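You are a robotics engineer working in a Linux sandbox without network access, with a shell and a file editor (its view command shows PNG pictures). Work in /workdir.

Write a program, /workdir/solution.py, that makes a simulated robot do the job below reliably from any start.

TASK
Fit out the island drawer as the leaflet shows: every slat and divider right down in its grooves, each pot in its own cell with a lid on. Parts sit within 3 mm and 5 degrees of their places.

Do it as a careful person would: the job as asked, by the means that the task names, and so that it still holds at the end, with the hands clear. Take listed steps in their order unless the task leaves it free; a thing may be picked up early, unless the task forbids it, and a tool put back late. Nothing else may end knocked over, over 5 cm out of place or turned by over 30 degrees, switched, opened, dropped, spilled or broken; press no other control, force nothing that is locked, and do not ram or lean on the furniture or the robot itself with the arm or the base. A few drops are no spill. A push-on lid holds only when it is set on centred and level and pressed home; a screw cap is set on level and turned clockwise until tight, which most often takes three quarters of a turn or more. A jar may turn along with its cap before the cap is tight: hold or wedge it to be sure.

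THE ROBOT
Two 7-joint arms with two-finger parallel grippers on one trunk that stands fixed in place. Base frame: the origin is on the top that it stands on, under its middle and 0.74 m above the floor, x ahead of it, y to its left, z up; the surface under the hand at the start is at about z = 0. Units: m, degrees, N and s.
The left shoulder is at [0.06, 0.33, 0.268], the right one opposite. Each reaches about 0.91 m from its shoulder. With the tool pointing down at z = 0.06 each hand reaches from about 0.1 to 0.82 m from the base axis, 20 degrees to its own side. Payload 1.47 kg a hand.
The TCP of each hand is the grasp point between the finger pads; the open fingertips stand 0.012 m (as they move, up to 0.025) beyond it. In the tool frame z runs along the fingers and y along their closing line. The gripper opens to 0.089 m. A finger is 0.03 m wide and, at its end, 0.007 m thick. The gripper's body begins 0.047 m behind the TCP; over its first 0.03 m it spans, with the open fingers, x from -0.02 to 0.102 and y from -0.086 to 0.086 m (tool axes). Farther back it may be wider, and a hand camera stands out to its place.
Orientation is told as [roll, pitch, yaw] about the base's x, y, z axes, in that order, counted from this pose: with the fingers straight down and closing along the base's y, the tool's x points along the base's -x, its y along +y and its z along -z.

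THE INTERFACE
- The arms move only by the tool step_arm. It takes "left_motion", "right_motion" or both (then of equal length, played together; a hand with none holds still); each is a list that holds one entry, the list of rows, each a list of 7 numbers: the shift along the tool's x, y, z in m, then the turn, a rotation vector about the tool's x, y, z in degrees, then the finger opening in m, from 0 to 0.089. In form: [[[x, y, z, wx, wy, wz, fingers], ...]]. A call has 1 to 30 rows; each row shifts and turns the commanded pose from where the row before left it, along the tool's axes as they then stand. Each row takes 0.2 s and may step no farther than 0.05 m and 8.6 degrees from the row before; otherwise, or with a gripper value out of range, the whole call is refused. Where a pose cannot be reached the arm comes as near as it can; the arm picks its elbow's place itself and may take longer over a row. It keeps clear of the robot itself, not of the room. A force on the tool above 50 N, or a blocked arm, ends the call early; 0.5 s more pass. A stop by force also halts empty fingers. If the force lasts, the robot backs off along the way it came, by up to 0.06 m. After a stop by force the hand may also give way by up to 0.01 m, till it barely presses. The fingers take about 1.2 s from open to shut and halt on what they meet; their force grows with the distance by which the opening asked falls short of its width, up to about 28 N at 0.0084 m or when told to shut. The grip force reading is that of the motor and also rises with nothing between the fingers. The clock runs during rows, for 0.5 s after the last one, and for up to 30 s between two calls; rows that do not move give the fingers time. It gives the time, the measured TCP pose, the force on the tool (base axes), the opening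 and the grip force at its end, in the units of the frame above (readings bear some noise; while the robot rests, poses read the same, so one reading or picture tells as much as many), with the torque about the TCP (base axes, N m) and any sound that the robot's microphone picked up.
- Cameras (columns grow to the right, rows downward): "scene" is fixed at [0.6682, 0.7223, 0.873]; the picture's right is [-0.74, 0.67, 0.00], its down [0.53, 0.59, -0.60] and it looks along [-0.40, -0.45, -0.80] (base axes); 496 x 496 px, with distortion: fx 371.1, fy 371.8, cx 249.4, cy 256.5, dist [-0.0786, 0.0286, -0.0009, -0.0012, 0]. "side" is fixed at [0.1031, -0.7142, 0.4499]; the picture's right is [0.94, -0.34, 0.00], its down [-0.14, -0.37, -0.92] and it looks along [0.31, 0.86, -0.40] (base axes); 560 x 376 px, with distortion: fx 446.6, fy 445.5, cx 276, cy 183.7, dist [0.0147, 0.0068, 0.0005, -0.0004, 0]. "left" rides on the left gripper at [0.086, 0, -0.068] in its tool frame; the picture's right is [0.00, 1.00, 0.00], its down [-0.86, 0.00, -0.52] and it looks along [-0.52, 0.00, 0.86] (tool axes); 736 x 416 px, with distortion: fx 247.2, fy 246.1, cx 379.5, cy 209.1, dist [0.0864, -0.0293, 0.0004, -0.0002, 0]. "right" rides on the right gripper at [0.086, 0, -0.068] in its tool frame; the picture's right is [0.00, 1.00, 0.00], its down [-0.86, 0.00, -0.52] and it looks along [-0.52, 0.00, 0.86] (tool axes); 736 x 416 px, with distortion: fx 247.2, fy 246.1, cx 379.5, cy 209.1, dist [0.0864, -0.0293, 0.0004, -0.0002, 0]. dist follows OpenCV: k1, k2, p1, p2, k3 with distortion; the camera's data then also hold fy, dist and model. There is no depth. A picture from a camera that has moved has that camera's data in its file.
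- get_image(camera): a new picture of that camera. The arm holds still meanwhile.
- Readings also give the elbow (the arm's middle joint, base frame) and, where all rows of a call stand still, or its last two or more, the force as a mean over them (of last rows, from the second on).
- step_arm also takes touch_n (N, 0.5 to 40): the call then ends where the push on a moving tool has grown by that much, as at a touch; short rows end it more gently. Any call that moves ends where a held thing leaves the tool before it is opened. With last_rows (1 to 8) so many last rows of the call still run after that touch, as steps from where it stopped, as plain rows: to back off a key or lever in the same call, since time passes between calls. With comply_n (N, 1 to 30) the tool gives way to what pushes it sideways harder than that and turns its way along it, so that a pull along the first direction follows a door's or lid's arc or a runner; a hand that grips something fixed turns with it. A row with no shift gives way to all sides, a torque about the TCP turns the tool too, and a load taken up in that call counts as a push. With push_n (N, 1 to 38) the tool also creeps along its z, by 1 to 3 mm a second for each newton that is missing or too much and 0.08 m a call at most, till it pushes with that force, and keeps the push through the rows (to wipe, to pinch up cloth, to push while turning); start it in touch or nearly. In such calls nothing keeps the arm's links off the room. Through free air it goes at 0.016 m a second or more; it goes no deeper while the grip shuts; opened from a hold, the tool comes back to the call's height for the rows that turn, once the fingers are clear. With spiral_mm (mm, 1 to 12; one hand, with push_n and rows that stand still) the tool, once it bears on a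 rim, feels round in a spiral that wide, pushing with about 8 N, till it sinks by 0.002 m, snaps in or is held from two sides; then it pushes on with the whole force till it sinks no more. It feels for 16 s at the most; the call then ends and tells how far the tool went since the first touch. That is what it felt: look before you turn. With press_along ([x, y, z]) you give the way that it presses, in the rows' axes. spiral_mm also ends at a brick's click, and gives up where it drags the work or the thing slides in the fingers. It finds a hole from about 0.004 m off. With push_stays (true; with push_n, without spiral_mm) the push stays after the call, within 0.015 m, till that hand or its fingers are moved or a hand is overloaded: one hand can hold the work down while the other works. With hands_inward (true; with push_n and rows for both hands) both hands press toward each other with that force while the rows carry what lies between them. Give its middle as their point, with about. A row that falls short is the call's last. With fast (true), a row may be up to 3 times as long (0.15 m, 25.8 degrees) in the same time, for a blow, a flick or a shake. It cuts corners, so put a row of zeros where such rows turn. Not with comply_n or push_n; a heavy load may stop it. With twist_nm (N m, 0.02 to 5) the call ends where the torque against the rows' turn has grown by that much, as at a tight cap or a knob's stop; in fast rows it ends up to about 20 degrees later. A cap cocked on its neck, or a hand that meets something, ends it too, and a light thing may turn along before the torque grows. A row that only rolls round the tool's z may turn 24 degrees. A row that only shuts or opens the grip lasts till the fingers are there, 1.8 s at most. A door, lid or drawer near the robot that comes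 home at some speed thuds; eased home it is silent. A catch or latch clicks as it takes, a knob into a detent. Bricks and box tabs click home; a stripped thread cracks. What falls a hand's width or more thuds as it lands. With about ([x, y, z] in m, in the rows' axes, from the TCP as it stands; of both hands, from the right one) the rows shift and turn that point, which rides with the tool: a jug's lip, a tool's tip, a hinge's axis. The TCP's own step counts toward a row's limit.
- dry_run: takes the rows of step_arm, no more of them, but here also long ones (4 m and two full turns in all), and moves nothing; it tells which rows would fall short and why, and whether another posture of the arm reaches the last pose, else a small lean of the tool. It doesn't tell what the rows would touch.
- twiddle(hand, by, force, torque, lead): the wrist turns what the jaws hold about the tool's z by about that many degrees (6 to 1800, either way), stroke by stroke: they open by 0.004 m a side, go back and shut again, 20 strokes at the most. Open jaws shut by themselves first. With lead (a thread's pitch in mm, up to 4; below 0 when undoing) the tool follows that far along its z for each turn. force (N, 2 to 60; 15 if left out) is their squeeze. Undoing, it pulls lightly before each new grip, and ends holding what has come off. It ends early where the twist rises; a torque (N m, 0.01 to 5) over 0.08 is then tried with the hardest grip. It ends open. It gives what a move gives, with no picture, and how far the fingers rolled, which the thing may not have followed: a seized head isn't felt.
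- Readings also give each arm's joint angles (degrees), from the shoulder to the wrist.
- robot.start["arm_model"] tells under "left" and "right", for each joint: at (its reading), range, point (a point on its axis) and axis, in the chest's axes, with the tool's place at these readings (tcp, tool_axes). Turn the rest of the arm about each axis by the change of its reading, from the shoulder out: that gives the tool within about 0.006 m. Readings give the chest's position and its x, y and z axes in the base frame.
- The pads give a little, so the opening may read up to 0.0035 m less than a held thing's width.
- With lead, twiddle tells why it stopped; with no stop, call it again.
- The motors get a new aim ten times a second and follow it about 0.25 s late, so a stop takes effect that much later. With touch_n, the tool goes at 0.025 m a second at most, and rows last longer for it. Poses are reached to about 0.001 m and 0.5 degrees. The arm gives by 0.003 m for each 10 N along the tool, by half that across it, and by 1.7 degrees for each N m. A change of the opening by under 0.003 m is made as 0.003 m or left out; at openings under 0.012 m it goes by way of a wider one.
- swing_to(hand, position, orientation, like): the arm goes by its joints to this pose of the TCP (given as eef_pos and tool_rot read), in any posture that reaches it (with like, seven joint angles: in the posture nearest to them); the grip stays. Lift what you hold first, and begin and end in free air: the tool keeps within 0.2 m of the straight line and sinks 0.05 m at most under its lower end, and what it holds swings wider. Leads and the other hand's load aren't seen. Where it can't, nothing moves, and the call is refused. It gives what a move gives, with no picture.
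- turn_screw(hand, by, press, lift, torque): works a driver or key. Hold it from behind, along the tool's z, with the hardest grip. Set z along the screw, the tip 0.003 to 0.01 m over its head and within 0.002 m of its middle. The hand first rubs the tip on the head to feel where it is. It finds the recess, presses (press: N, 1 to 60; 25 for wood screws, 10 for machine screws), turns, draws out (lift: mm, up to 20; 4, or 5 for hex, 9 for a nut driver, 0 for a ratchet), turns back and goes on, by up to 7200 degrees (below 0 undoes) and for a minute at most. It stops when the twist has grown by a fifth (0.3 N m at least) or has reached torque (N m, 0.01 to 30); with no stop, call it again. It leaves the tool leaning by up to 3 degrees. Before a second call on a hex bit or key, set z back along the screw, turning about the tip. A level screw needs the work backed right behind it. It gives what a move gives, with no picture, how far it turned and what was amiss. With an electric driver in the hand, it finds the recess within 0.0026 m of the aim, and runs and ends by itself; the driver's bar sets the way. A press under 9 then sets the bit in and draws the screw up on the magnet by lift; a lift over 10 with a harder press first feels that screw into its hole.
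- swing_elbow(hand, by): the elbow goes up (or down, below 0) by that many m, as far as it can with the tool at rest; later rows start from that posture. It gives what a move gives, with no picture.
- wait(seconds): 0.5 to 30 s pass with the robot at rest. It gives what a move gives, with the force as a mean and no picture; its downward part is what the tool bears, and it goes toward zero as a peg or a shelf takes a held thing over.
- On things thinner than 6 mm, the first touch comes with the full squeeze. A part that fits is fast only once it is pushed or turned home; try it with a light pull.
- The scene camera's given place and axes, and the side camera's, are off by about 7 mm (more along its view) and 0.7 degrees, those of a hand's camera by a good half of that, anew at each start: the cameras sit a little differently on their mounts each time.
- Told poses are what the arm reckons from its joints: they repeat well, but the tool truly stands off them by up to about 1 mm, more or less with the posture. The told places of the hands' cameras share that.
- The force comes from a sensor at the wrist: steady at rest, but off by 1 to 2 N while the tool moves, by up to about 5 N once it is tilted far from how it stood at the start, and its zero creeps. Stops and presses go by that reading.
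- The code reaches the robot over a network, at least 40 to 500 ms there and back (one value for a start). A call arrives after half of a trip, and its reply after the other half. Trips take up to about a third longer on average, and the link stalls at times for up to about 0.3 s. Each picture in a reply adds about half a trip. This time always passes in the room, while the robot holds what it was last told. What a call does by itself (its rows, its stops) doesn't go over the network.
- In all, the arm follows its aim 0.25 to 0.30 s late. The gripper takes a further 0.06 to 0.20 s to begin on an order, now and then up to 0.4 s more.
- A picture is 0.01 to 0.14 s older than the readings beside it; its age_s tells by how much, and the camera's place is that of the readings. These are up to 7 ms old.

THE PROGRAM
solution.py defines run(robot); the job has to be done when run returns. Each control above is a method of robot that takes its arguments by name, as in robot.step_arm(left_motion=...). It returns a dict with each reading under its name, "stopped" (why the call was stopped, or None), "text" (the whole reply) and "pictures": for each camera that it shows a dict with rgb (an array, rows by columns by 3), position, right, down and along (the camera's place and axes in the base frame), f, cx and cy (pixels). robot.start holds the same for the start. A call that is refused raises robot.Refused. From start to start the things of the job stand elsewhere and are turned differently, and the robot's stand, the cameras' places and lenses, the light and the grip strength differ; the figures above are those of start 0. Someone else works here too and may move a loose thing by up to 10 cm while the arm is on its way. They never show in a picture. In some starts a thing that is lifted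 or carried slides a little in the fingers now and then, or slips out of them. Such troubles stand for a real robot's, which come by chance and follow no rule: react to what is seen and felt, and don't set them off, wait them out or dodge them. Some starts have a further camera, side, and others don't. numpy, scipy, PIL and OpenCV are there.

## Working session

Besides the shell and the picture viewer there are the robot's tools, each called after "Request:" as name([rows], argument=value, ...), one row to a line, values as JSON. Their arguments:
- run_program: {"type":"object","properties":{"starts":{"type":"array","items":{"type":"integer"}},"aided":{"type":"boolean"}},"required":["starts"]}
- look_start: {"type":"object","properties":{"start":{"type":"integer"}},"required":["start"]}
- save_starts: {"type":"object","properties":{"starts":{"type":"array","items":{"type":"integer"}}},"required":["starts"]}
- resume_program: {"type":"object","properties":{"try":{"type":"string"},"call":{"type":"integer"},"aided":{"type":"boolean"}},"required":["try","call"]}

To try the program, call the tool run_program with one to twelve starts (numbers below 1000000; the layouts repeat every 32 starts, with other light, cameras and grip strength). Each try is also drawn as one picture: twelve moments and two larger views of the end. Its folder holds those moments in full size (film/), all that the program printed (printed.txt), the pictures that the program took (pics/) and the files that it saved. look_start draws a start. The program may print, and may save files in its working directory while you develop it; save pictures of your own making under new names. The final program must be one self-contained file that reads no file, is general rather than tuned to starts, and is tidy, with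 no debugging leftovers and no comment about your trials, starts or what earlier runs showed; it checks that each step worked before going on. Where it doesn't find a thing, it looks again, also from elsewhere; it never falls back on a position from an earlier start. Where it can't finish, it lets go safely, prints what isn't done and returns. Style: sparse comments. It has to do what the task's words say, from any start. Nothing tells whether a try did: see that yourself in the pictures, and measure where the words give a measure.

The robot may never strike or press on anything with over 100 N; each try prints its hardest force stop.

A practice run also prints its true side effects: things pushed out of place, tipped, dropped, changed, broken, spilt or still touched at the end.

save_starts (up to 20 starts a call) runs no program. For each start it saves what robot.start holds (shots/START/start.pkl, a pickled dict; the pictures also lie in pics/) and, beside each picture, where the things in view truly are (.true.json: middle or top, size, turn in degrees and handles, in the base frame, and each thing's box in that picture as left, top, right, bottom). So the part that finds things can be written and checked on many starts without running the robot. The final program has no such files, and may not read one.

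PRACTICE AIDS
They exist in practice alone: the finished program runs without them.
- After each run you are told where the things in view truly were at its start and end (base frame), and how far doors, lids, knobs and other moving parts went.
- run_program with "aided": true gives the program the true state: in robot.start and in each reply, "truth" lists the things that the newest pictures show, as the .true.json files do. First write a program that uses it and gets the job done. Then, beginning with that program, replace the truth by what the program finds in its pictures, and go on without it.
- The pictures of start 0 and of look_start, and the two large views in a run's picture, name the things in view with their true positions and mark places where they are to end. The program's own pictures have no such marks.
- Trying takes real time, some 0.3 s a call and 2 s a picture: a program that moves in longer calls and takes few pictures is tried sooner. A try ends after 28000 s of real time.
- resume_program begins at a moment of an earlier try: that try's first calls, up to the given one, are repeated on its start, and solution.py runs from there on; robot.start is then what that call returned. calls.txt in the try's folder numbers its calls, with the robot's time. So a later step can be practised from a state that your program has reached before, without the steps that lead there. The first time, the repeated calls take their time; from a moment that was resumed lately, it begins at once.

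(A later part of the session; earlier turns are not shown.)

```bash
cd /workdir && cat > lg.sh <<'E'
#!/bin/bash
# lg.sh run from to
awk -v a=${2:-0} -v b=${3:-99999} '!($1+0>0) || ($1>=a && $1<=b)' runs/$1/log.txt | grep -v "checkpoint\|junk\|lower \| sits .* True\|hover 0.[89]\|hover 1\| grip \|inhand 0.[6-9]\|touch -*[01]" | cut -c1-190
E
chmod +x lg.sh; ./lg.sh 014_start11 | head -70
```

```text
67 == 0 cross slat left [332.6 577.4 24.0 2.39 -0.13 0.11] [0 0 21.4 0 0 0] 0.007 -90
83 TEST DROP 0 [299.2 238.8 161.2 -30.0 -0.2 0.1]
83 SETBACK test drop [298.3 249.0 180.5 -150.0 0.3 -179.9] true[32.8 338.2 -136.3]
96   review blue pot 0.68 [408.3 -127.9 26.1 1.54 -0.01 -0.01] true[-1.3 0.9 0.9]
96 found cross slat True 0.83 [298.9 233.4 76.7 -0.08 0.1 -178.8] true[-0.9 0.6 0.3]
134   review blue pot 0.66 [407.9 -130.8 24.8 0.54 0.39 0.01] true[-0.9 3.8 2.2]
146 == 0 cross slat left [299.2 233.1 76.8 0.17 0.17 -178.8] [0 0 21.4 0 0 0] 0.007 -90
180 == 1 grooved slat left [329.9 623.5 22.7 1.56 -0.04 0.19] [0 0 21.4 0 0 0] 0.007 0
193 SOUND ['heard: thud']
193 TEST DROP 1 [330.4 739.4 123.4 -30.3 0 0]
193 SETBACK test drop [330.5 750.2 141.6 -149.8 0 -180.0] true[-0.4 -116.4 -98.4]
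206 found grooved slat False 0.9 [329.0 739.1 4.89 -89.0 -0.05 -2.39] true[-1 -0.1 1.1] tilt90
206 == 1 grooved slat left [331.3 484.5 24.1 -0.03 -0.18 0.17] [0 0 21.4 0 0 0] 0.007 0
229    work 0.001 [-0.35 0.04 44.2 -0.11] [0.2 0.2 -0.2 -0.03 0.03 0] [0.05 -0.22]
244 == 2 grooved slat left [331.3 530.4 24.6 1.91 0.12 -179.9] [0 0 21.4 0 0 180.0] 0.007 0
266    work 0.001 [0.54 -0.31 40.2 -0.26] [-0.1 0.3 0.1 -0.02 -0.04 0.02] [0.21 0.29]
281 HANDOVER grooved slat left [329.0 739.1 4.89 -89.0 -0.05 -2.39] [329.0 738.8 23.8 -1.04 0.05 177.6] 0.042 [370.0 0 240.0 -30.0 -0 180.0] [-70.3 0 19.2 0 -24.0 0]
305 ASIDE [320.8 85.0 76.8 0 0 0.13]
328 found grooved slat False 0.85 [321.5 85.7 76.3 0.17 -0.03 0.52] true[-0.5 0.3 0.7]
328 == 3 grooved slat left [321.5 85.7 76.3 0.17 -0.03 0.52] [0 0 21.4 0 0 180.0] 0.007 0
349    work 0.001 [0.03 -0.6 43.3 0.41] [-0.7 0.1 0.9 0.03 -0.04 -0.03] [0.53 0.29]
351    work 0.0015 [-0.42 0.64 42.0 0.14] [0 -0.2 0 0.04 0 0] [0 -0]
354    work 0.002 [0.05 0.78 38.4 0.2] [0 -0.2 0 0.03 0 -0.01] [0 -0]
369 == 4 divider left [210.5 13.8 23.3 0.2 -0.19 -179.9] [-10.2 0 24.0 0 24.0 180.0] 0.007 -90
375  hover 0.73 [0.4 -0.88 -0.08 0 -0 -0.02] true[-0.1 0.3 0.8]
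384 TEST DROP 4 [401.2 709.7 122.7 22.8 -1.8 -170.1]
384 SETBACK test drop [410.1 720.6 144.1 -155.0 -23.8 180.0] true[-191.3 -694.7 -98.7]
397 found divider False 0.9 [446.1 678.3 2.32 95.2 0.35 168.5] true[-1.1 -0.3 0.7] tilt90
397 == 4 divider left [210.7 -70.1 23.6 -0.73 -0.37 0.6] [10.2 0 24.0 0 24.0 0] 0.007 90
403  hover 0.75 [-0.87 0.99 -0.06 -0 -0 -0.38] true[0.1 0.1 0.4]
431 == 5 divider left [210.8 -112.4 23.4 -1.27 -0.1 0.2] [0 0 26.2 0 0 0] 0.007 90
434  hover 0.79 [-0.08 1.03 0 -0 0 -0.28] true[-0.7 0.4 0.6]
466 == 6 divider left [210.9 -153.9 23.5 -0.07 -0.7 0.78] [0 0 26.2 0 0 0] 0.007 90
469  hover 0.77 [-0.42 0.8 -0 -0 0 -0.95] true[-0.5 0.1 0.5]
500 == 7 divider left [210.5 -27.9 24.1 -0.83 -0.63 0.81] [0 0 26.2 0 0 0] 0.007 90
503  hover 0.71 [0 0.84 0 0 0 -1.33] true[-0.5 0.1 -0.1]
534 HANDOVER divider left [446.1 678.3 2.32 -84.8 0.35 168.5] [446.3 679.7 17.8 0.35 -5.22 -101.5] 0.075 [370.0 0 240.0 -45.0 0 180.0] [0 0 26.2 0 0 0]
559 ASIDE [323.4 -176.1 20.0 0 0 0]
581 found divider True 0.91 [322.2 -177.6 19.8 0.15 -0.31 0.43] true[-0.2 1.5 0.2]
581 == 8 divider right [322.2 -177.6 19.8 0.15 -0.31 0.43] [0 0 26.2 0 0 0] 0.007 90
584  hover 0.77 [-2.34 0.21 0.03 -0 -0 0.24] true[2.2 1.4 0.2]
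616 == 9 blue pot left [407.1 -127.9 26.6 0.22 -0.67 -0] [0 0 36.4 0 0 -150.0] 0.007 0
624  hover 0.73 [-0.52 0.05 -0.17 -0.01 0 -0] true[0.4 0.9 0.5]
632 SOUND ['heard: thud']
632 TEST DROP 9 [473.6 734.1 133.1 30.8 -41.6 -12.0]
632 SETBACK test drop [449.1 720.1 157.3 180.0 -50.0 29.9] true[-66.6 -861.1 -106.1]
645 found blue pot False 0.86 [547.2 760.1 26.4 104.3 88.4 -54.2] true[-1.2 -0.1 0.6] tilt90
645 HANDOVER blue pot left [547.2 760.1 26.4 180.0 89.6 21.5] [556.4 763.7 38.9 -0.4 -0 111.5] 0.054 [370.0 0 240.0 0 45.0 -90.0] [0 0 36.4 0 0 0]
654 SETBACK the fingers met something [553.9 762.8 81.8 -177.1 -0.1 -69.0] true[-1.9 -1 1.7] tilt90
668 found blue pot False 0.91 [540.5 779.0 24.3 -93.2 81.1 108.1] true[-1.5 -0 2.7] tilt90
668 HANDOVER blue pot left [540.5 779.0 24.3 180.0 89.5 21.3] [549.7 782.6 36.8 0.5 0 -68.7] 0.054 [370.0 0 240.0 0 30.0 -90.0] [0 0 36.4 0 0 15.0]
677 SETBACK the fingers met something [548.9 781.8 83.1 177.6 -0.1 112.7] true[-2.3 -0.2 1.7] tilt90
691 found blue pot False 0.81 [542.0 779.2 24.4 -103.2 76.8 98.2] true[-2 -0.2 2.6] tilt90
691 HANDOVER blue pot left [542.0 779.2 24.4 180.0 87.0 21.0] [550.7 782.5 37.4 -2.97 0 111.0] 0.054 [370.0 0 240.0 0 45.0 -90.0] [0 0 36.4 0 0 15.0]
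700 SETBACK the fingers met something [547.5 781.9 84.2 -176.0 0.1 -70.3] true[-1.9 -0.8 1.2] tilt90
714 found blue pot False 0.87 [542.3 779.1 24.7 -76.4 86.0 125.1] true[-1.3 0.9 2.3] tilt91
714 HANDOVER blue pot left [542.3 779.1 24.7 0 89.1 -158.4] [551.8 782.9 37.0 0 -0.93 -158.4] 0.054 [370.0 0 240.0 0 45.0 -90.0] [0 0 36.4 0 0 15.0]
720  hover 0.78 [1.29 -0.33 1.35 0.26 -1.42 -0.01] true[0.1 1.1 3.5] tilt91
729  hover 0.69 [-2.26 0.31 -4.84 0.74 0.72 0] true[0.6 -1.8 3.5] tilt134
732  hover 0.69 [-2.16 0.57 -3.84 0.99 0.55 0] true[0.3 -1.1 2.9] tilt134
738 ASIDE [348.2 -201.0 27.0 0 0 180.0]
760 found blue pot False 0.73 [349.5 -202.0 23.0 -179.7 0.21 -177.9] true[-0.5 2 4] tilt180
760 HANDOVER blue pot right [349.5 -202.0 23.0 -180.0 0.41 123.5] [349.4 -201.9 45.4 -0.2 0.35 93.5] 0.054 [370.0 0 240.0 -90.0 -30.0 0] [0 0 36.4 0 0 -45.0]
784 ASIDE [546.4 471.4 27.0 0 0 0]
807 found blue pot True 0.96 [546.2 471.7 26.1 -0.09 0.07 5.48] true[-0.2 0.3 0.9]
807 == 9 blue pot left [546.2 471.7 26.1 -0.09 0.07 5.48] [0 0 36.4 0 0 -75.0] 0.007 0
834 == 10 white pot left [306.0 6.69 26.0 0.5 0.04 0] [0 0 36.4 0 0 -150.0] 0.007 0
861 == 11 red pot left [390.0 -25.8 26.3 0.78 -0.25 -0] [0 0 36.4 0 0 120.0] 0.007 -90
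888 == 12 yellow pot left [300.3 -85.7 26.4 0.65 -0.05 -0] [0 0 36.4 0 0 165.0] 0.007 0
891  hover 0.67 [0.06 0.69 -0.08 -0 0.01 -0] true[-0.4 0 0.7]
```

```bash
cd /workdir && ls && wc -l src/*.py && cat build.py && cat dbg.py && cat ed.py && cat sum.py && cat lg.sh
```

```text
base.py
build.py
dbg.py
dev.py
ed.py
fit0.py
fit1.py
fit2.py
geo.py
kin.py
lg.sh
mont.py
pics
raw.sh
runs
shots
solution.py
src
src_011
start0
sum.py
t1.py
t10.py
t11.py
t12.py
t13.py
t14.py
t15.py
t16.py
t17.py
t2.py
t3.py
t4.py
t5.py
t6.py
t7.py
t8.py
t9.py
tab.py
tab2.py
tmp
x1.py
x2.py
x3.py
  248 src/a_model.py
  183 src/b_view.py
  162 src/c_find.py
  176 src/d_hand.py
  176 src/e_grip.py
  525 src/f_job.py
 1470 total
import glob,sys,re
src=''.join(open(f).read() for f in sorted(glob.glob('/workdir/src/*.py')))
a=sys.argv[1:]
if a and a[0]=='final':
    src=''.join(l for l in src.splitlines(True) if not l.rstrip().endswith('#dbg'))
else:
    src+=open('/workdir/dbg.py').read()+f"RESUME={('/workdir/'+a[0] if a else None)!r}\n"
    if len(a)>1: src+=open(a[1]).read()
compile(src,'solution.py','exec')
open('/workdir/solution.py','w').write(src)
print(len(src.splitlines()),'lines')

# ---- debugging harness (not part of the final program)
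import pickle, time, traceback, copy, sys, os, io
np.set_printoptions(suppress=True, precision=2, linewidth=200)
STATE = dict(calls=0, clock=0, t0=time.time(), n=0, truth=None, pics=0)
def show(T): return np.round(np.r_[T[:3,3]*1e3, Rotation.from_matrix(T[:3,:3]).as_euler('xyz', degrees=True)], 2)
def fmt(x):
    if isinstance(x, np.ndarray): return '[' + ' '.join(f'{v:.2f}'.rstrip('0').rstrip('.') if abs(v) < 10 else f'{v:.1f}' for v in x.ravel()) + ']'
    if isinstance(x, float): return f'{x:.4g}'
    return str(x)
def note(*a):
    with open('log.txt', 'a') as f: print(f"{STATE['calls']}", *map(fmt, a), file=f)
SHAPES = dict(DRAWER=DRAWER, CROSS=CROSS, SLAT=SLAT, DIVIDER=DIVIDER, POT=POT, LID=LID)
def _make(name): return object.__new__(globals()[name])
class Pk(pickle.Pickler):
    def persistent_id(s, o):
        if isinstance(o, Shape): return [k for k, v in SHAPES.items() if v is o][0]
        if isinstance(o, Spy): return 'robot'
        if o is _make: return 'make'
        if o is _tuple: return 'tuple'
    def reducer_override(s, o):
        if type(o).__name__ in ('Grip', 'Plan'): return _tuple, (type(o).__name__, tuple(o))
        if type(o).__name__ in ('Job', 'Hand', 'Chain', 'Camera', 'View', 'Body', 'Place', 'Plan', 'Scene', 'Feed', 'Grasp'):
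            d = dict(o.__dict__)
            if isinstance(o, View):
                for k in ('image', 'maps', 'clear'): d.pop(k, None)
                d['rgb'] = None
            return _make, (type(o).__name__,), d
        return NotImplemented
def load(path, robot=None):
    made = []
    def make(name): made.append(_make(name)); return made[-1]
    class U(pickle.Unpickler):
        def persistent_load(s, k): return robot if k == 'robot' else make if k == 'make' else _tuple if k == 'tuple' else SHAPES[k]
    r = U(open(path, 'rb')).load()
    import glob, json
    for v in made:
        if isinstance(v, View):
            for f in glob.glob(os.path.dirname(path) + '/pics/*.json') + sorted(glob.glob(os.path.dirname(os.path.dirname(path)) + '/*_' + os.path.basename(os.path.dirname(path)).split('_')[1] + '/pics/*.json'))[::-1]:
                j = json.load(open(f))
                if (j.get('position'), j.get('age_s')) == v.tag: break
            else: raise KeyError(v.tag)
            v.rgb = cv2.imread(f[:-4] + 'png')[:, :, ::-1].copy(); v.develop()
    for j in made:
        if isinstance(j, Hand) and not hasattr(j, 'wrist'): j.wrist = 0
        if isinstance(j, Job) and not hasattr(j, 'seated'):
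            j.turn, j.handled, j.seated = 0, None, {}
            for pl in j.layout:
                for p in j.parts:
                    if p.name == pl.name and p.T is not None and norm((p.T - j.drawer.T @ pl.T)[:3, 3]) < .006: j.seated[pl] = p; p.T = p.T if p.shape.round else j.drawer.T @ pl.T
    return r
def truth(b):
    if not STATE['truth'] or b.T is None: return ''
    key = b.name.split()[0]
    c = [t for t in STATE['truth'] if key in t['name'] and 'centre' in t]
    if not c: return ''
    t = min(c, key=lambda t: norm(t['centre'] - b.T[:3, 3]))
    return 'true' + fmt(np.round((t['centre'] - b.T[:3, 3]) * 1e3, 1)) + (f" tilt{t['tilt']}" if t.get('tilt') else '')
def _tuple(name, v): return globals()[name](*v)
def keep(tag, **d):
    Pk(open(f"k{STATE['calls']:04d}_{tag}.pkl", 'wb')).dump(d)
def checkpoint(job, index):
    keep(f'cp{index}', job=job)
    note('-- checkpoint', index, 'clock', STATE['clock'], 'real', int(time.time() - STATE['t0']), 'cpu', int(time.process_time()))
_vi = View.__init__
def _view_init(s, *a):
    _vi(s, *a); s.tag = ([float(x) for x in a[0]['position']], a[0].get('age_s'))
View.__init__ = _view_init
class Spy:
    def __init__(s, r): s.r = r; s.start = r.start; s.Refused = r.Refused
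    def __getattr__(s, name):
        def call(**k):
            STATE['calls'] += 1
            try: o = getattr(s.r, name)(**k)
            except s.r.Refused as e:
                note('REFUSED', name, str(e)[:200]); raise
            STATE['clock'] = o.get('clock', STATE['clock'])
            if name == 'get_image' and 'truth' in o: STATE['truth'] = o['truth']
            with open('raw.txt', 'a') as f: print('###', STATE['calls'], name, {a: (np.round(np.sum(b[0], 0)[:6], 4).tolist(), len(b[0]), b[0][-1][6]) if 'motion' in a else b for a, b in k.items()}, '\n', o.get('text'), file=f)
            if o.get('stopped') and 'as much as was asked' not in o['stopped']: note('STOP', o['stopped'][:160])
            snd = [l for l in (o.get('text') or '').split('\n') if 'sound' in l.lower() or 'heard' in l.lower()]
            if snd: note('SOUND', snd)
            return o
        return call
_run = run
def run(robot):
    robot = Spy(robot)
    try:
        if RESUME:
            STATE['calls'] = int(os.path.basename(RESUME)[1:5])
            job = load(RESUME, robot)['job']
            (experiment if 'experiment' in globals() else Job.do)(job); job.finish()
        else: _run(robot)
    except Exception:
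        note('CRASH', traceback.format_exc())
    note('END clock', STATE['clock'], 'real', int(time.time() - STATE['t0']), 'cpu', int(time.process_time()))

DROPS = {}
_carry = Job.carry
def _dropping_carry(job, hand, goal):
    k = job.layout.index(job.vacant()[0]) if job.vacant() else -1
    spec = DROPS.pop(k, None)
    if spec is None: return _carry(job, hand, goal)
    part = hand.load
    if len(spec) == 1:
        go = hand.go
        def cutgo(*poses, **o):
            if len(poses) > 1:
                i = spec[0] * (len(poses) - 1); a, b = poses[int(i)], poses[int(i) + 1]
                poses = (*poses[:int(i) + 1], a @ from_twist(to_twist(inv(a) @ b) * (i % 1)))
            go(*poses, **o)
        hand.go = cutgo
        try: _carry(job, hand, goal)
        finally: del hand.go
    else:
        x, y, z, roll, pitch = spec
        _carry(job, hand, frame(part.T[:3, :3], (x, y, z)))
        hand.go(hand.aim @ pose(roll=roll, pitch=pitch))
    part.T, hand.load = hand.T @ inv(hand.grip.T), None
    hand.set_fingers(hand.grip.width + 0.02)
    note('TEST DROP', k, show(part.T))
    raise Setback('test drop')
Job.carry = _dropping_carry
def sub(f,a,b):
    f='/workdir/src/'+{'a':'a_model','b':'b_view','c':'c_find','d':'d_hand','e':'e_grip','f':'f_job'}[f]+'.py'
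    s=open(f).read(); assert s.count(a)==1,(f,s.count(a),a); open(f,'w').write(s.replace(a,b))
def cut(f,a,b,new):
    f='/workdir/src/'+{'a':'a_model','b':'b_view','c':'c_find','d':'d_hand','e':'e_grip','f':'f_job'}[f]+'.py'
    s=open(f).read(); assert s.count(a)==1,(f,s.count(a),a); i=s.index(a); j=s.index(b,i+1) if b else len(s); open(f,'w').write(s[:i]+new+s[j:])
import sys,glob,re,numpy as np
np.set_printoptions(suppress=True,precision=2,linewidth=170)
S={}
for d in sorted(glob.glob(f'runs/{sys.argv[1]}_*'),key=lambda d:int(d.split('start')[1])):
    L=open(d+'/log.txt').read().split('\n');out=[];cur=''
    for i,l in enumerate(L):
        w=l.split()
        if len(w)<2: continue
        if w[1]=='==': cur=w[2];n=0;wk=0
        if w[1] in('SETBACK','REFUSED','STOP','SOUND','RESTAGE','HANDOVER','ASIDE'): out.append(f'{w[0]}#{cur} '+' '.join(w[2:] if w[1] in('SETBACK','STOP') else w[1:])[:(60 if 'slipped' in l else 45)])
        if w[1]=='sits':
            v=[float(x) for x in re.search(r'\[(.*?)\]',l)[1].split()]
            if w[3]=='False': out.append(f'{w[0]} sits#{w[2]} {w[4]} {v[:3]}')
            if w[2]==cur: S.setdefault('slat' if int(cur)<4 else 'div' if int(cur)<9 else 'pot' if int(cur)<13 else 'lid',[]).append([float(w[4])]+v[:3]); 
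        if w[1]=='work':
            wk+=1
            if wk==3: out.append(f'{w[0]}#{cur} 3works')
        if w[1]=='touch' and abs(float(w[2]))>2.5: out.append(f'{w[0]}#{cur} slid {w[2]}')
        if w[1]=='inhand':
            n+=1
            v=[float(x) for x in re.search(r'\[(.*?)\]',l)[1].split()]
            if n>1 or abs(v[2])>2.5 or abs(v[0])>1.8 or float(w[2])<.45: out.append(f'{w[0]}#{cur} inhand{n} {w[2]} {v[0]},{v[2]} '+' '.join(re.findall(r'true\[.*?\]',l)))
        if w[1]=='END': out.append((L[i-2][:90]+' ' if 'CRASH' in ''.join(L) else 'OK ' if 'fitted out' in open(d+'/printed.txt').read() else 'FAIL ')+' '.join(w[3::2]))
    print(d[9:],f"works {sum(' work ' in l for l in L)}:",' | '.join(o for o in out if 'held thing' not in o))
for k,v in S.items():
    v=np.array(v);print(k,len(v),'min',v[:,0].min(),'mean',np.median(v[:,1:],0),'std',v[:,1:].std(0))
#!/bin/bash
# lg.sh run from to
awk -v a=${2:-0} -v b=${3:-99999} '!($1+0>0) || ($1>=a && $1<=b)' runs/$1/log.txt | grep -v "checkpoint\|junk\|lower \| sits .* True\|hover 0.[89]\|hover 1\| grip \|inhand 0.[6-9]\|touch -*[01]" | cut -c1-190
```

```bash
cd /workdir && cat src/a_model.py src/b_view.py
```

```text
"""Fits out the island drawer: cross slat, grooved slats, dividers, pots and lids.

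The hand cameras are calibrated on the drawer. Parts are found by colour and measured by fitting
their edges, then fed into their places by touch. Lengths are in m; poses are 4 x 4 matrices.
"""
import heapq
import itertools
from collections import Counter, namedtuple
from contextlib import suppress
from functools import cache

import cv2
import numpy as np
from numpy.linalg import inv, norm
from scipy.spatial.transform import Rotation

# ---------------------------------------------------------------- geometry

X, Y, Z = np.eye(3)


def frame(turn=np.eye(3), position=(0, 0, 0)):
    T = np.eye(4)
    T[:3, :3], T[:3, 3] = turn, position
    return T


def pose(x=0.0, y=0.0, z=0.0, roll=0.0, pitch=0.0, yaw=0.0):
    return frame(Rotation.from_euler("xyz", [roll, pitch, yaw], degrees=True).as_matrix(), (x, y, z))


def from_twist(v):
    return frame(Rotation.from_rotvec(v[3:]).as_matrix(), v[:3])


def to_twist(T):
    return np.r_[T[:3, 3], Rotation.from_matrix(T[:3, :3]).as_rotvec()]


def apply(T, points):
    return np.asarray(points) @ T[:3, :3].T + T[:3, 3]


def shifted(T, by):
    return frame(T[:3, :3], T[:3, 3] + by)


def heading(T):
    return np.degrees(np.arctan2(T[1, 0], T[0, 0]))


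def tilt(T):
    return np.degrees(np.arccos(np.clip(T[2, 2], -1, 1)))


def unit(v):
    return v / (norm(v, axis=-1, keepdims=True) + 1e-12)


def spread(mm, degrees):
    """Standard deviations of a pose along and about its own axes."""
    return np.r_[np.ones(3) * mm / 1000, np.radians(np.ones(3) * degrees)]


def lattice(low, high, step):
    axes = [np.linspace(a, b, max(2, int(np.ceil((b - a) / step)) + 1)) for a, b in zip(low, high)]
    return np.stack(np.meshgrid(*axes, indexing="ij"), -1).reshape(-1, 3)


def circle(count):
    a = np.arange(count) * 2 * np.pi / count
    return np.c_[np.cos(a), np.sin(a), np.zeros(count)]


class Shape:
    """A union of boxes (low, high) or of coaxial discs (radius, foot, top), with samples of its edges."""

    def __init__(self, boxes=(), discs=(), mouth=None, step=0.002):
        self.boxes = np.array(boxes, float).reshape(-1, 2, 3)
        self.discs = np.array(discs, float).reshape(-1, 3)
        self.round = len(self.discs) > 0
        bounds = np.array([*self.boxes, *([(-r, -r, a), (r, r, b)] for r, a, b in self.discs)])
        self.low, self.high = bounds[:, 0].min(0), bounds[:, 1].max(0)
        self.corners = lattice(self.low, self.high, 1)
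        self.radius = norm(self.corners, axis=1).max()
        edges = np.concatenate([*self.box_edges(step), *self.disc_edges(step)], axis=1)
        point, _, a, b = edges
        filled = sum(self.distance(point + 5e-5 * (s * a + t * b)) < 0 for s in (-1, 1) for t in (-1, 1))
        edges = edges[:, (filled == 1) | (filled == 3)]
        if mouth:
            edges = np.concatenate([edges, self.ring(mouth, self.high[2], 1, step)], axis=1)
            edges[2, -int(2 * np.pi * mouth / step):] = Z
        self.points, self.tangents, self.normals = edges[0], edges[1], edges[2:]
        inner = lattice(self.low + 1e-4, self.high - 1e-4, 2 * step)
        self.filling = inner[self.distance(inner) < 0]

    def box_edges(self, step):
        for (low, high), axis, s, t in itertools.product(self.boxes, range(3), (-1, 1), (-1, 1)):
            along, a, b = np.roll(np.eye(3), -axis, 0)
            count = max(1, int((high - low)[axis] / step))
            share = (np.arange(count)[:, None] + 0.5) / count * along + (s > 0) * a + (t > 0) * b
            yield np.array(np.broadcast_arrays(low + share * (high - low), along, s * a, t * b))

    def disc_edges(self, step):
        for radius, foot, top in self.discs:
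            yield self.ring(radius, foot, -1, step)
            yield self.ring(radius, top, 1, step)

    @staticmethod
    def ring(radius, height, facing, step):
        out = circle(int(2 * np.pi * radius / step))
        return np.array(np.broadcast_arrays(radius * out + height * Z, np.cross(Z, out), out, facing * Z))

    def distance(self, points):
        if self.round:
            r, foot, top = self.discs.T
            z = points[:, 2:]
            beyond = np.stack([norm(points[:, :2], axis=1)[:, None] - r, np.maximum(foot - z, z - top)], -1)
        else:
            beyond = np.maximum(self.boxes[:, 0] - points[:, None], points[:, None] - self.boxes[:, 1])
        return (norm(np.maximum(beyond, 0), axis=2) + np.minimum(beyond.max(2), 0)).min(1)

    def hides(self, points, eye):
        """Tells for each point whether the shape lies between it and the eye."""
        ray = unit(eye - points)
        ray[np.abs(ray) < 1e-9] = 1e-9
        a, b = (self.low - points) / ray, (self.high - points) / ray
        result = np.maximum(a, b).min(1) > np.maximum(np.minimum(a, b).max(1), 0)
        points, ray = points[result], ray[result]
        if self.round:
            r, foot, top = self.discs.T
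            square = (ray[:, :2] ** 2).sum(1, keepdims=True)
            middle = -(points * ray)[:, :2].sum(1, keepdims=True) / square
            half = np.sqrt(np.maximum(middle**2 + (r**2 - (points[:, :2] ** 2).sum(1, keepdims=True)) / square, 0))
            a = np.stack([middle - half, (foot - points[:, 2:]) / ray[:, 2:]], -1)
            b = np.stack([middle + half, (top - points[:, 2:]) / ray[:, 2:]], -1)
        else:
            a, b = ((self.boxes[:, k] - points[:, None]) / ray[:, None] for k in (0, 1))
        enter, leave = np.minimum(a, b).max(2), np.maximum(a, b).min(2)
        result[result] = ((leave > np.maximum(enter, 0) + 1e-4) & (enter < norm(eye - points, axis=1)[:, None])).any(1)
        return result

    def outline(self, eye):
        """Points and tangents of the edges, with the flanks of discs as seen from the eye."""
        points, tangents = [self.points], [self.tangents]
        for (r, foot, top), side in itertools.product(self.discs, (-1, 1)):
            if norm(eye[:2]) > 1.2 * r:
                a = np.arctan2(eye[1], eye[0]) + side * np.arccos(r / norm(eye[:2]))
                heights = np.arange(foot + 0.001, top, 0.002)[:, None]
                points.append((r + 1e-5) * np.array([np.cos(a), np.sin(a), 0]) + heights * Z)
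                tangents.append(np.ones_like(heights) * Z)
        return np.vstack(points), np.vstack(tangents)


class Body:
    def __init__(self, name, shape, colour, T=None):
        self.name, self.shape, self.colour, self.T = name, shape, colour, T

    def at(self, T):
        return Body(self.name, self.shape, self.colour, T)

    def distance(self, points, within=0.03):
        """Signed distances, capped at a value beyond which they don't matter."""
        local = apply(inv(self.T), points)
        near = ((local > self.shape.low - within) & (local < self.shape.high + within)).all(1)
        result = np.full(len(local), within)
        result[near] = np.minimum(self.shape.distance(local[near]), within)
        return result

    def hides(self, points, eye):
        back = inv(self.T)
        return self.shape.hides(apply(back, points), apply(back, eye))


# ---------------------------------------------------------------- the kit
# In the drawer's frame x runs from the taped front to the back and y to the left.

INSIDE = (0.135, 0.158)
WALL, RIM, FLOOR = 0.013, 0.0558, 0.01
SLAT_TOP = FLOOR + 0.042
PITCH = 0.082
CROSS_X = 0.063
DIVIDER_XS = (-0.088, -0.039, 0.010)
CELL_X = 0.102
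WIDE_GROOVE, NARROW_GROOVE, GROOVE_DEPTH = 0.0134, 0.0074, 0.004


def bar(length, section, cuts=()):
    """Boxes of a bar along x; a section is (y0, z0, y1, z1) and a cut is (x, width, what is left)."""
    pieces, x = [], -length / 2
    for middle, width, left in cuts:
        pieces += [(x, middle - width / 2, section), (middle - width / 2, middle + width / 2, left)]
        x = middle + width / 2
    return np.array([[(a, *s[:2]), (b, *s[2:])] for a, b, s in [*pieces, (x, length / 2, section)]])


def drawer_boxes():
    def wall(length, inside, grooves):
        left = (inside + GROOVE_DEPTH, 0, inside + WALL, RIM)
        return bar(length, (inside, 0, inside + WALL, RIM), [(*groove, left) for groove in grooves])

    side = wall(2 * INSIDE[0], INSIDE[1], [*((x, NARROW_GROOVE) for x in DIVIDER_XS), (CROSS_X, WIDE_GROOVE)])
    end = wall(2 * (INSIDE[1] + WALL), INSIDE[0], [(k * PITCH, WIDE_GROOVE) for k in (-1, 0, 1)])[:, :, [1, 0, 2]]
    bottom = [[(-INSIDE[0], -INSIDE[1], 0), (*INSIDE, FLOOR)]]
    return np.sort(np.concatenate([side, side * (1, -1, 1), end, end * (-1, 1, 1), bottom]), axis=1)


SLAT_SECTION = (-0.006, -0.021, 0.006, 0.021)
DRAWER = Shape(drawer_boxes(), step=0.004)
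DRAWER.filling = DRAWER.filling[DRAWER.filling[:, 2] > RIM - 0.01]
CROSS = Shape(bar(0.323, SLAT_SECTION, [(k * PITCH, 0.0155, (-0.006, -0.021, 0.006, 0)) for k in (-1, 0, 1)]))
SLAT = Shape(bar(0.277, SLAT_SECTION, [*((x, NARROW_GROOVE, (-0.0025, -0.021, 0.0025, 0.021)) for x in DIVIDER_XS),
                                       (CROSS_X, WIDE_GROOVE, (-0.006, 0, 0.006, 0.021))]))
DIVIDER = Shape(bar(0.075, (-0.003, -0.02, 0.003, 0.02)), step=0.0015)
POT = Shape(discs=[(0.027, -0.027, 0.027)], mouth=0.0235)
POT.filling = POT.filling[norm(POT.filling[:, :2], axis=1) > 0.021]
LID = Shape(discs=[(0.022, -0.013, -0.006), (0.0267, -0.006, -0.002), (0.0072, -0.002, 0.012)], step=0.0015)

# The leaflet's plan: columns count from the left and grooves from the front.
DIVIDER_PLAN = ((0, 0), (0, 2), (2, 1), (3, 0), (3, 2))
POT_PLAN = ("blue", "white", "red", "yellow")


def column_y(column):
    return (1.5 - column) * PITCH


# ---------------------------------------------------------------- the gripper, in the tool's frame

DOWN = frame(np.diag([-1.0, 1.0, -1.0]))
MOUNT = pose(0.0865, 0, -0.0672, pitch=-31.15) @ pose(yaw=90)
OPEN = 0.089


def fingertip(gap):
    """How far the fingertips stand beyond the TCP at this opening."""
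    return np.interp(gap, (0, 0.012, 0.03, 0.054, 0.07, OPEN), (0.025, 0.0254, 0.025, 0.0224, 0.019, 0.0126))


def gripper_boxes(gap):
    y, tip = gap / 2, fingertip(gap)
    finger = np.array([[(-0.015, y, tip - 0.055), (0.015, y + 0.007, tip)],
                       [(-0.015, y, tip - 0.055), (0.015, y + 0.014, tip - 0.0073)],
                       [(-0.017, y - 0.002, tip - 0.06), (0.017, y + 0.019, tip - 0.04)],
                       [(-0.02, y / 2, -0.05), (0.02, y + 0.036, tip - 0.052)]])
    housing = [[(-0.04, -0.08, -0.15), (0.04, 0.08, -0.047)], [(0.04, -0.025, -0.11), (0.112, 0.025, -0.047)],
               [(-0.05, -0.05, -0.3), (0.05, 0.05, -0.15)]]
    return np.sort(np.concatenate([finger, finger * (1, -1, 1), housing]), axis=1)


# ---------------------------------------------------------------- pictures

BENCH_RGB = np.array([99.0, 110.0, 100.0])
FLOOR_GREY = 175

# A colour is a strip in the plane of log(R/G) and log(B/G): its ends, half its width, its range of brightness.
COLOURS = {
    "oak": ((0.22, -0.36), (0.31, -0.63), 0.07, (30, 400)),
    "pale": ((0.10, -0.19), (0.16, -0.29), 0.07, (50, 400)),
    "walnut": ((0.15, -0.08), (0.32, -0.34), 0.08, (10, 135)),
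    "red": ((0.4, -0.05), (1.3, -0.35), 0.2, (15, 400)),
    "yellow": ((0.18, -0.7), (0.35, -1.65), 0.16, (20, 400)),
    "blue": ((-0.12, 0.18), (-0.58, 0.58), 0.14, (15, 400)),
    "white": ((0.01, -0.02), (0.07, -0.11), 0.05, (40, 400)),
    "bench": ((-0.085, -0.09), (-0.11, -0.12), 0.04, (40, 160)),
}
DIRECTIONS = 8


class Camera:
    """What is learnt about a hand camera: how it sits on its mount, and its colour gains."""

    def __init__(self):
        self.fix = np.eye(4)
        self.calibrated = False
        self.gain = None

    def balance_on_bench(self, rgb):
        pixels = cv2.blur(rgb, (5, 5))[::4, ::4].reshape(-1, 3) + 1.0
        pixels = pixels[pixels[:, 1] > 0.5 * np.median(pixels[:, 1])]
        greenness = pixels[:, 1] / (0.7 * pixels[:, 0] + 0.3 * pixels[:, 2])
        self.gain = BENCH_RGB / np.median(pixels[greenness > np.quantile(greenness, 0.75)], axis=0)


class View:
    def __init__(self, picture, camera, gap):
        self.camera, self.rgb, self.gap = camera, np.ascontiguousarray(picture["rgb"]), gap
        axes = np.array([picture["right"], picture["down"], picture["along"]]).T
        self.told = frame(Rotation.from_matrix(axes).as_matrix(), picture["position"])
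        self.fix = np.eye(4)
        self.focal = np.array([picture["f"], picture.get("fy", picture["f"])], np.float32)
        self.centre = np.array([picture["cx"], picture["cy"]], np.float32) - 0.45
        self.distortion = [float(k) for k in picture.get("dist", np.zeros(5))]
        self.size = np.array(self.rgb.shape[1::-1])
        if camera.gain is None:
            camera.balance_on_bench(self.rgb)
        self.develop()

    def develop(self):
        self.image = cv2.GaussianBlur((self.rgb * self.camera.gain).astype(np.float32), (0, 0), 0.7)
        self.maps = {}
        covered = np.zeros(self.rgb.shape[:2], np.uint8)
        covered[-20:] = covered[0] = covered[:, 0] = covered[:, -1] = 1
        to_camera = inv(MOUNT @ self.camera.fix)
        for low, high in gripper_boxes(self.gap)[:8]:
            corners = self.pixels(apply(to_camera, lattice(low, high, 1)))
            cv2.fillConvexPoly(covered, cv2.convexHull(np.round(corners).astype(np.int32)), 1)
        margin = 5 if self.camera.calibrated else 25
        self.clear = cv2.dilate(covered, np.ones((margin, margin), np.uint8)) == 0

    @property
    def T(self):
        return self.told @ self.camera.fix @ self.fix

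    @property
    def eye(self):
        return self.T[:3, 3]

    @property
    def tool(self):
        return self.T @ inv(MOUNT @ self.camera.fix)

    def pixels(self, local):
        k1, k2, p1, p2, k3 = self.distortion
        depth = np.maximum(local[..., 2], 1e-4)
        x, y = local[..., 0] / depth, local[..., 1] / depth
        r2 = np.minimum(x * x + y * y, 3.2)
        radial = 1 + r2 * (k1 + r2 * (k2 + r2 * k3)) + np.clip(2 * (p1 * y + p2 * x), -0.1, 0.1)
        return np.stack([x * radial + p2 * r2, y * radial + p1 * r2], -1) * self.focal + self.centre

    def project(self, points):
        return self.pixels(apply(inv(self.T).astype(points.dtype), points))

    def index(self, pixels):
        column, row = np.moveaxis(np.clip(pixels + 0.5, 0, self.size - 1).astype(int), -1, 0)
        return row, column

    def shows(self, points, occluders):
        shown = self.clear[self.index(self.project(points))]
        for body in occluders:
            shown[shown] = ~body.hides(points[shown], self.eye)
        return shown

    def coloured(self, colour, points):
        if colour not in self.maps:
            start, end, width, (darkest, brightest) = (np.float32(v) for v in COLOURS[colour])
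            log = np.log(self.image + 8)
            chroma = log[..., ::2] - log[..., 1:2] - start
            share = np.clip(chroma @ (end - start) / norm(end - start) ** 2, 0, 1)
            near = norm(chroma - share[..., None] * (end - start), axis=2) < width
            brightness = self.image.max(2)
            mask = (near & (brightness > darkest) & (brightness < brightest)).astype(np.float32)
            self.maps[colour] = (cv2.blur(mask, (5, 5)) > (0.9 if colour == "bench" else 0.3)) & self.clear
        return self.maps[colour][self.index(self.project(points))]

    def edge_map(self, blur):
        """For each direction, how near each pixel is to an edge that runs that way."""
        if blur not in self.maps:
            gx, gy = (cv2.Sobel(self.image, cv2.CV_32F, *order) / 8 for order in ((1, 0), (0, 1)))
            xx, xy, yy = ((a * b).sum(2) / (norm(self.image, axis=2) + 20) for a, b in ((gx, gx), (gx, gy), (gy, gy)))
            across, contrast = np.arctan2(2 * xy, xx - yy) / 2, np.sqrt(xx + yy)
            crest = cv2.Canny(*((100 * contrast * f(across)).astype(np.int16) for f in (np.cos, np.sin)), 20, 35,
                              L2gradient=True) > 0
            layers = []
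            for k in range(DIRECTIONS):
                fitting = crest & (np.abs(np.cos(across - k * np.pi / DIRECTIONS)) < 0.4)
                layers.append(cv2.distanceTransform((~fitting).astype(np.uint8), cv2.DIST_L2, 3))
            self.maps[blur] = (255 / (1 + (np.minimum(layers, 99) / blur) ** 2)).astype(np.uint8)
        return self.maps[blur]

    def nearest_edges(self, pixels, normals, reach):
        """Offsets along the normals to the likeliest edges, and the edges' contrasts."""
        steps = np.arange(-reach - 1, reach + 1.01, 0.5)
        line = pixels[:, None] + steps[:, None] * normals[:, None]
        profile = 0
        for aside in (-1, 0, 1):
            at = (line + aside * (normals[:, ::-1] * (1, -1))[:, None]).astype(np.float32)
            profile = profile + cv2.remap(self.image, at, None, cv2.INTER_CUBIC, borderMode=cv2.BORDER_REPLICATE) / 3
        slope = norm(profile[:, 2:] - profile[:, :-2], axis=2)
        level = np.sqrt(norm(profile[:, 2:-2], axis=2) + 20)
        before, here, after, steps = slope[:, :-2], slope[:, 1:-1], slope[:, 2:], steps[2:-2]
        contrast = ((here > before) & (here >= after)) * here / level
        best = np.arange(len(pixels)), (contrast * np.exp(-0.85 * (steps / reach) ** 2)).argmax(1)
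        bend = np.minimum(before[best] - 2 * here[best] + after[best], -1e-6)
        return steps[best[1]] + np.clip(0.25 * (before[best] - after[best]) / bend, -0.5, 0.5), contrast[best]

    def match(self, body, occluders, reach):
        """Pairs the body's visible edge points with edges in the picture."""
        points, tangents = body.shape.outline(apply(inv(body.T), self.eye))
        world = apply(body.T, points)
        pixels = self.project(world)
        run = (self.project(apply(body.T, points + 1e-4 * tangents)) - pixels) / 1e-4
        keep = norm(run, axis=1) * norm(world - self.eye, axis=1) > 0.3 * self.focal[0]
        keep[keep] = self.shows(world[keep], [body, *occluders])
        normals = unit(run[keep])[:, ::-1] * (1, -1)
        offsets, contrast = self.nearest_edges(pixels[keep], normals, reach) if keep.any() else np.zeros((2, 0))
        return points[keep], tangents[keep], normals, offsets, contrast


def fit(body, views, occluders, reaches, leeway, view_leeway=spread(0.01, 0.002), mount_leeway=None):
    """Lays the body's edges on those in the pictures, moving it, each view and the mount within their leeways."""
    origin, camera = body.T.copy(), views[0].camera
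    stiffness = 1 / np.r_[leeway, spread(1e-4, 1e-5) if mount_leeway is None else mount_leeway,
                          np.tile(view_leeway, len(views))] ** 2
    for reach in reaches:
        slopes, errors, trust = [], [], []
        for k, view in enumerate(views):
            points, _, normals, offsets, contrast = view.match(body, occluders, reach)
            to_camera = inv(view.T) @ body.T
            local = apply(to_camera, points)
            pixels = view.pixels(local)
            pull = np.stack([((view.pixels(local + 1e-5 * e) - pixels) * normals).sum(1) / 1e-5 for e in (X, Y, Z)], 1)
            own = pull @ to_camera[:3, :3]
            J = np.zeros((len(points), len(stiffness)))
            J[:, :6] = np.c_[own, np.cross(points, own)]
            J[:, 6:12] = J[:, 12 + 6 * k:18 + 6 * k] = -np.c_[pull, np.cross(local, pull)]
            slopes.append(J)
            errors.append(offsets)
            trust.append(np.clip((contrast - 0.15) / 0.8, 0, 1))
        J, errors, trust = np.vstack(slopes), np.concatenate(errors), np.concatenate(trust)
        strayed = np.concatenate([to_twist(inv(origin) @ body.T), to_twist(camera.fix) * (mount_leeway is not None),
                                  *(to_twist(view.fix) for view in views)])
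        step = np.zeros(len(stiffness))
        for scale in np.linspace(0.8, 0.2, 8) * reach:
            weighted = J.T * (trust / (1 + ((errors - J @ step) / scale) ** 2))
            step = np.linalg.solve(weighted @ J + np.diag(stiffness), weighted @ errors - stiffness * strayed)
        body.T = body.T @ from_twist(step[:6])
        if mount_leeway is not None:
            camera.fix = camera.fix @ from_twist(step[6:12])
        for view, twist in zip(views, step[12:].reshape(-1, 6)):
            view.fix = view.fix @ from_twist(twist)
```

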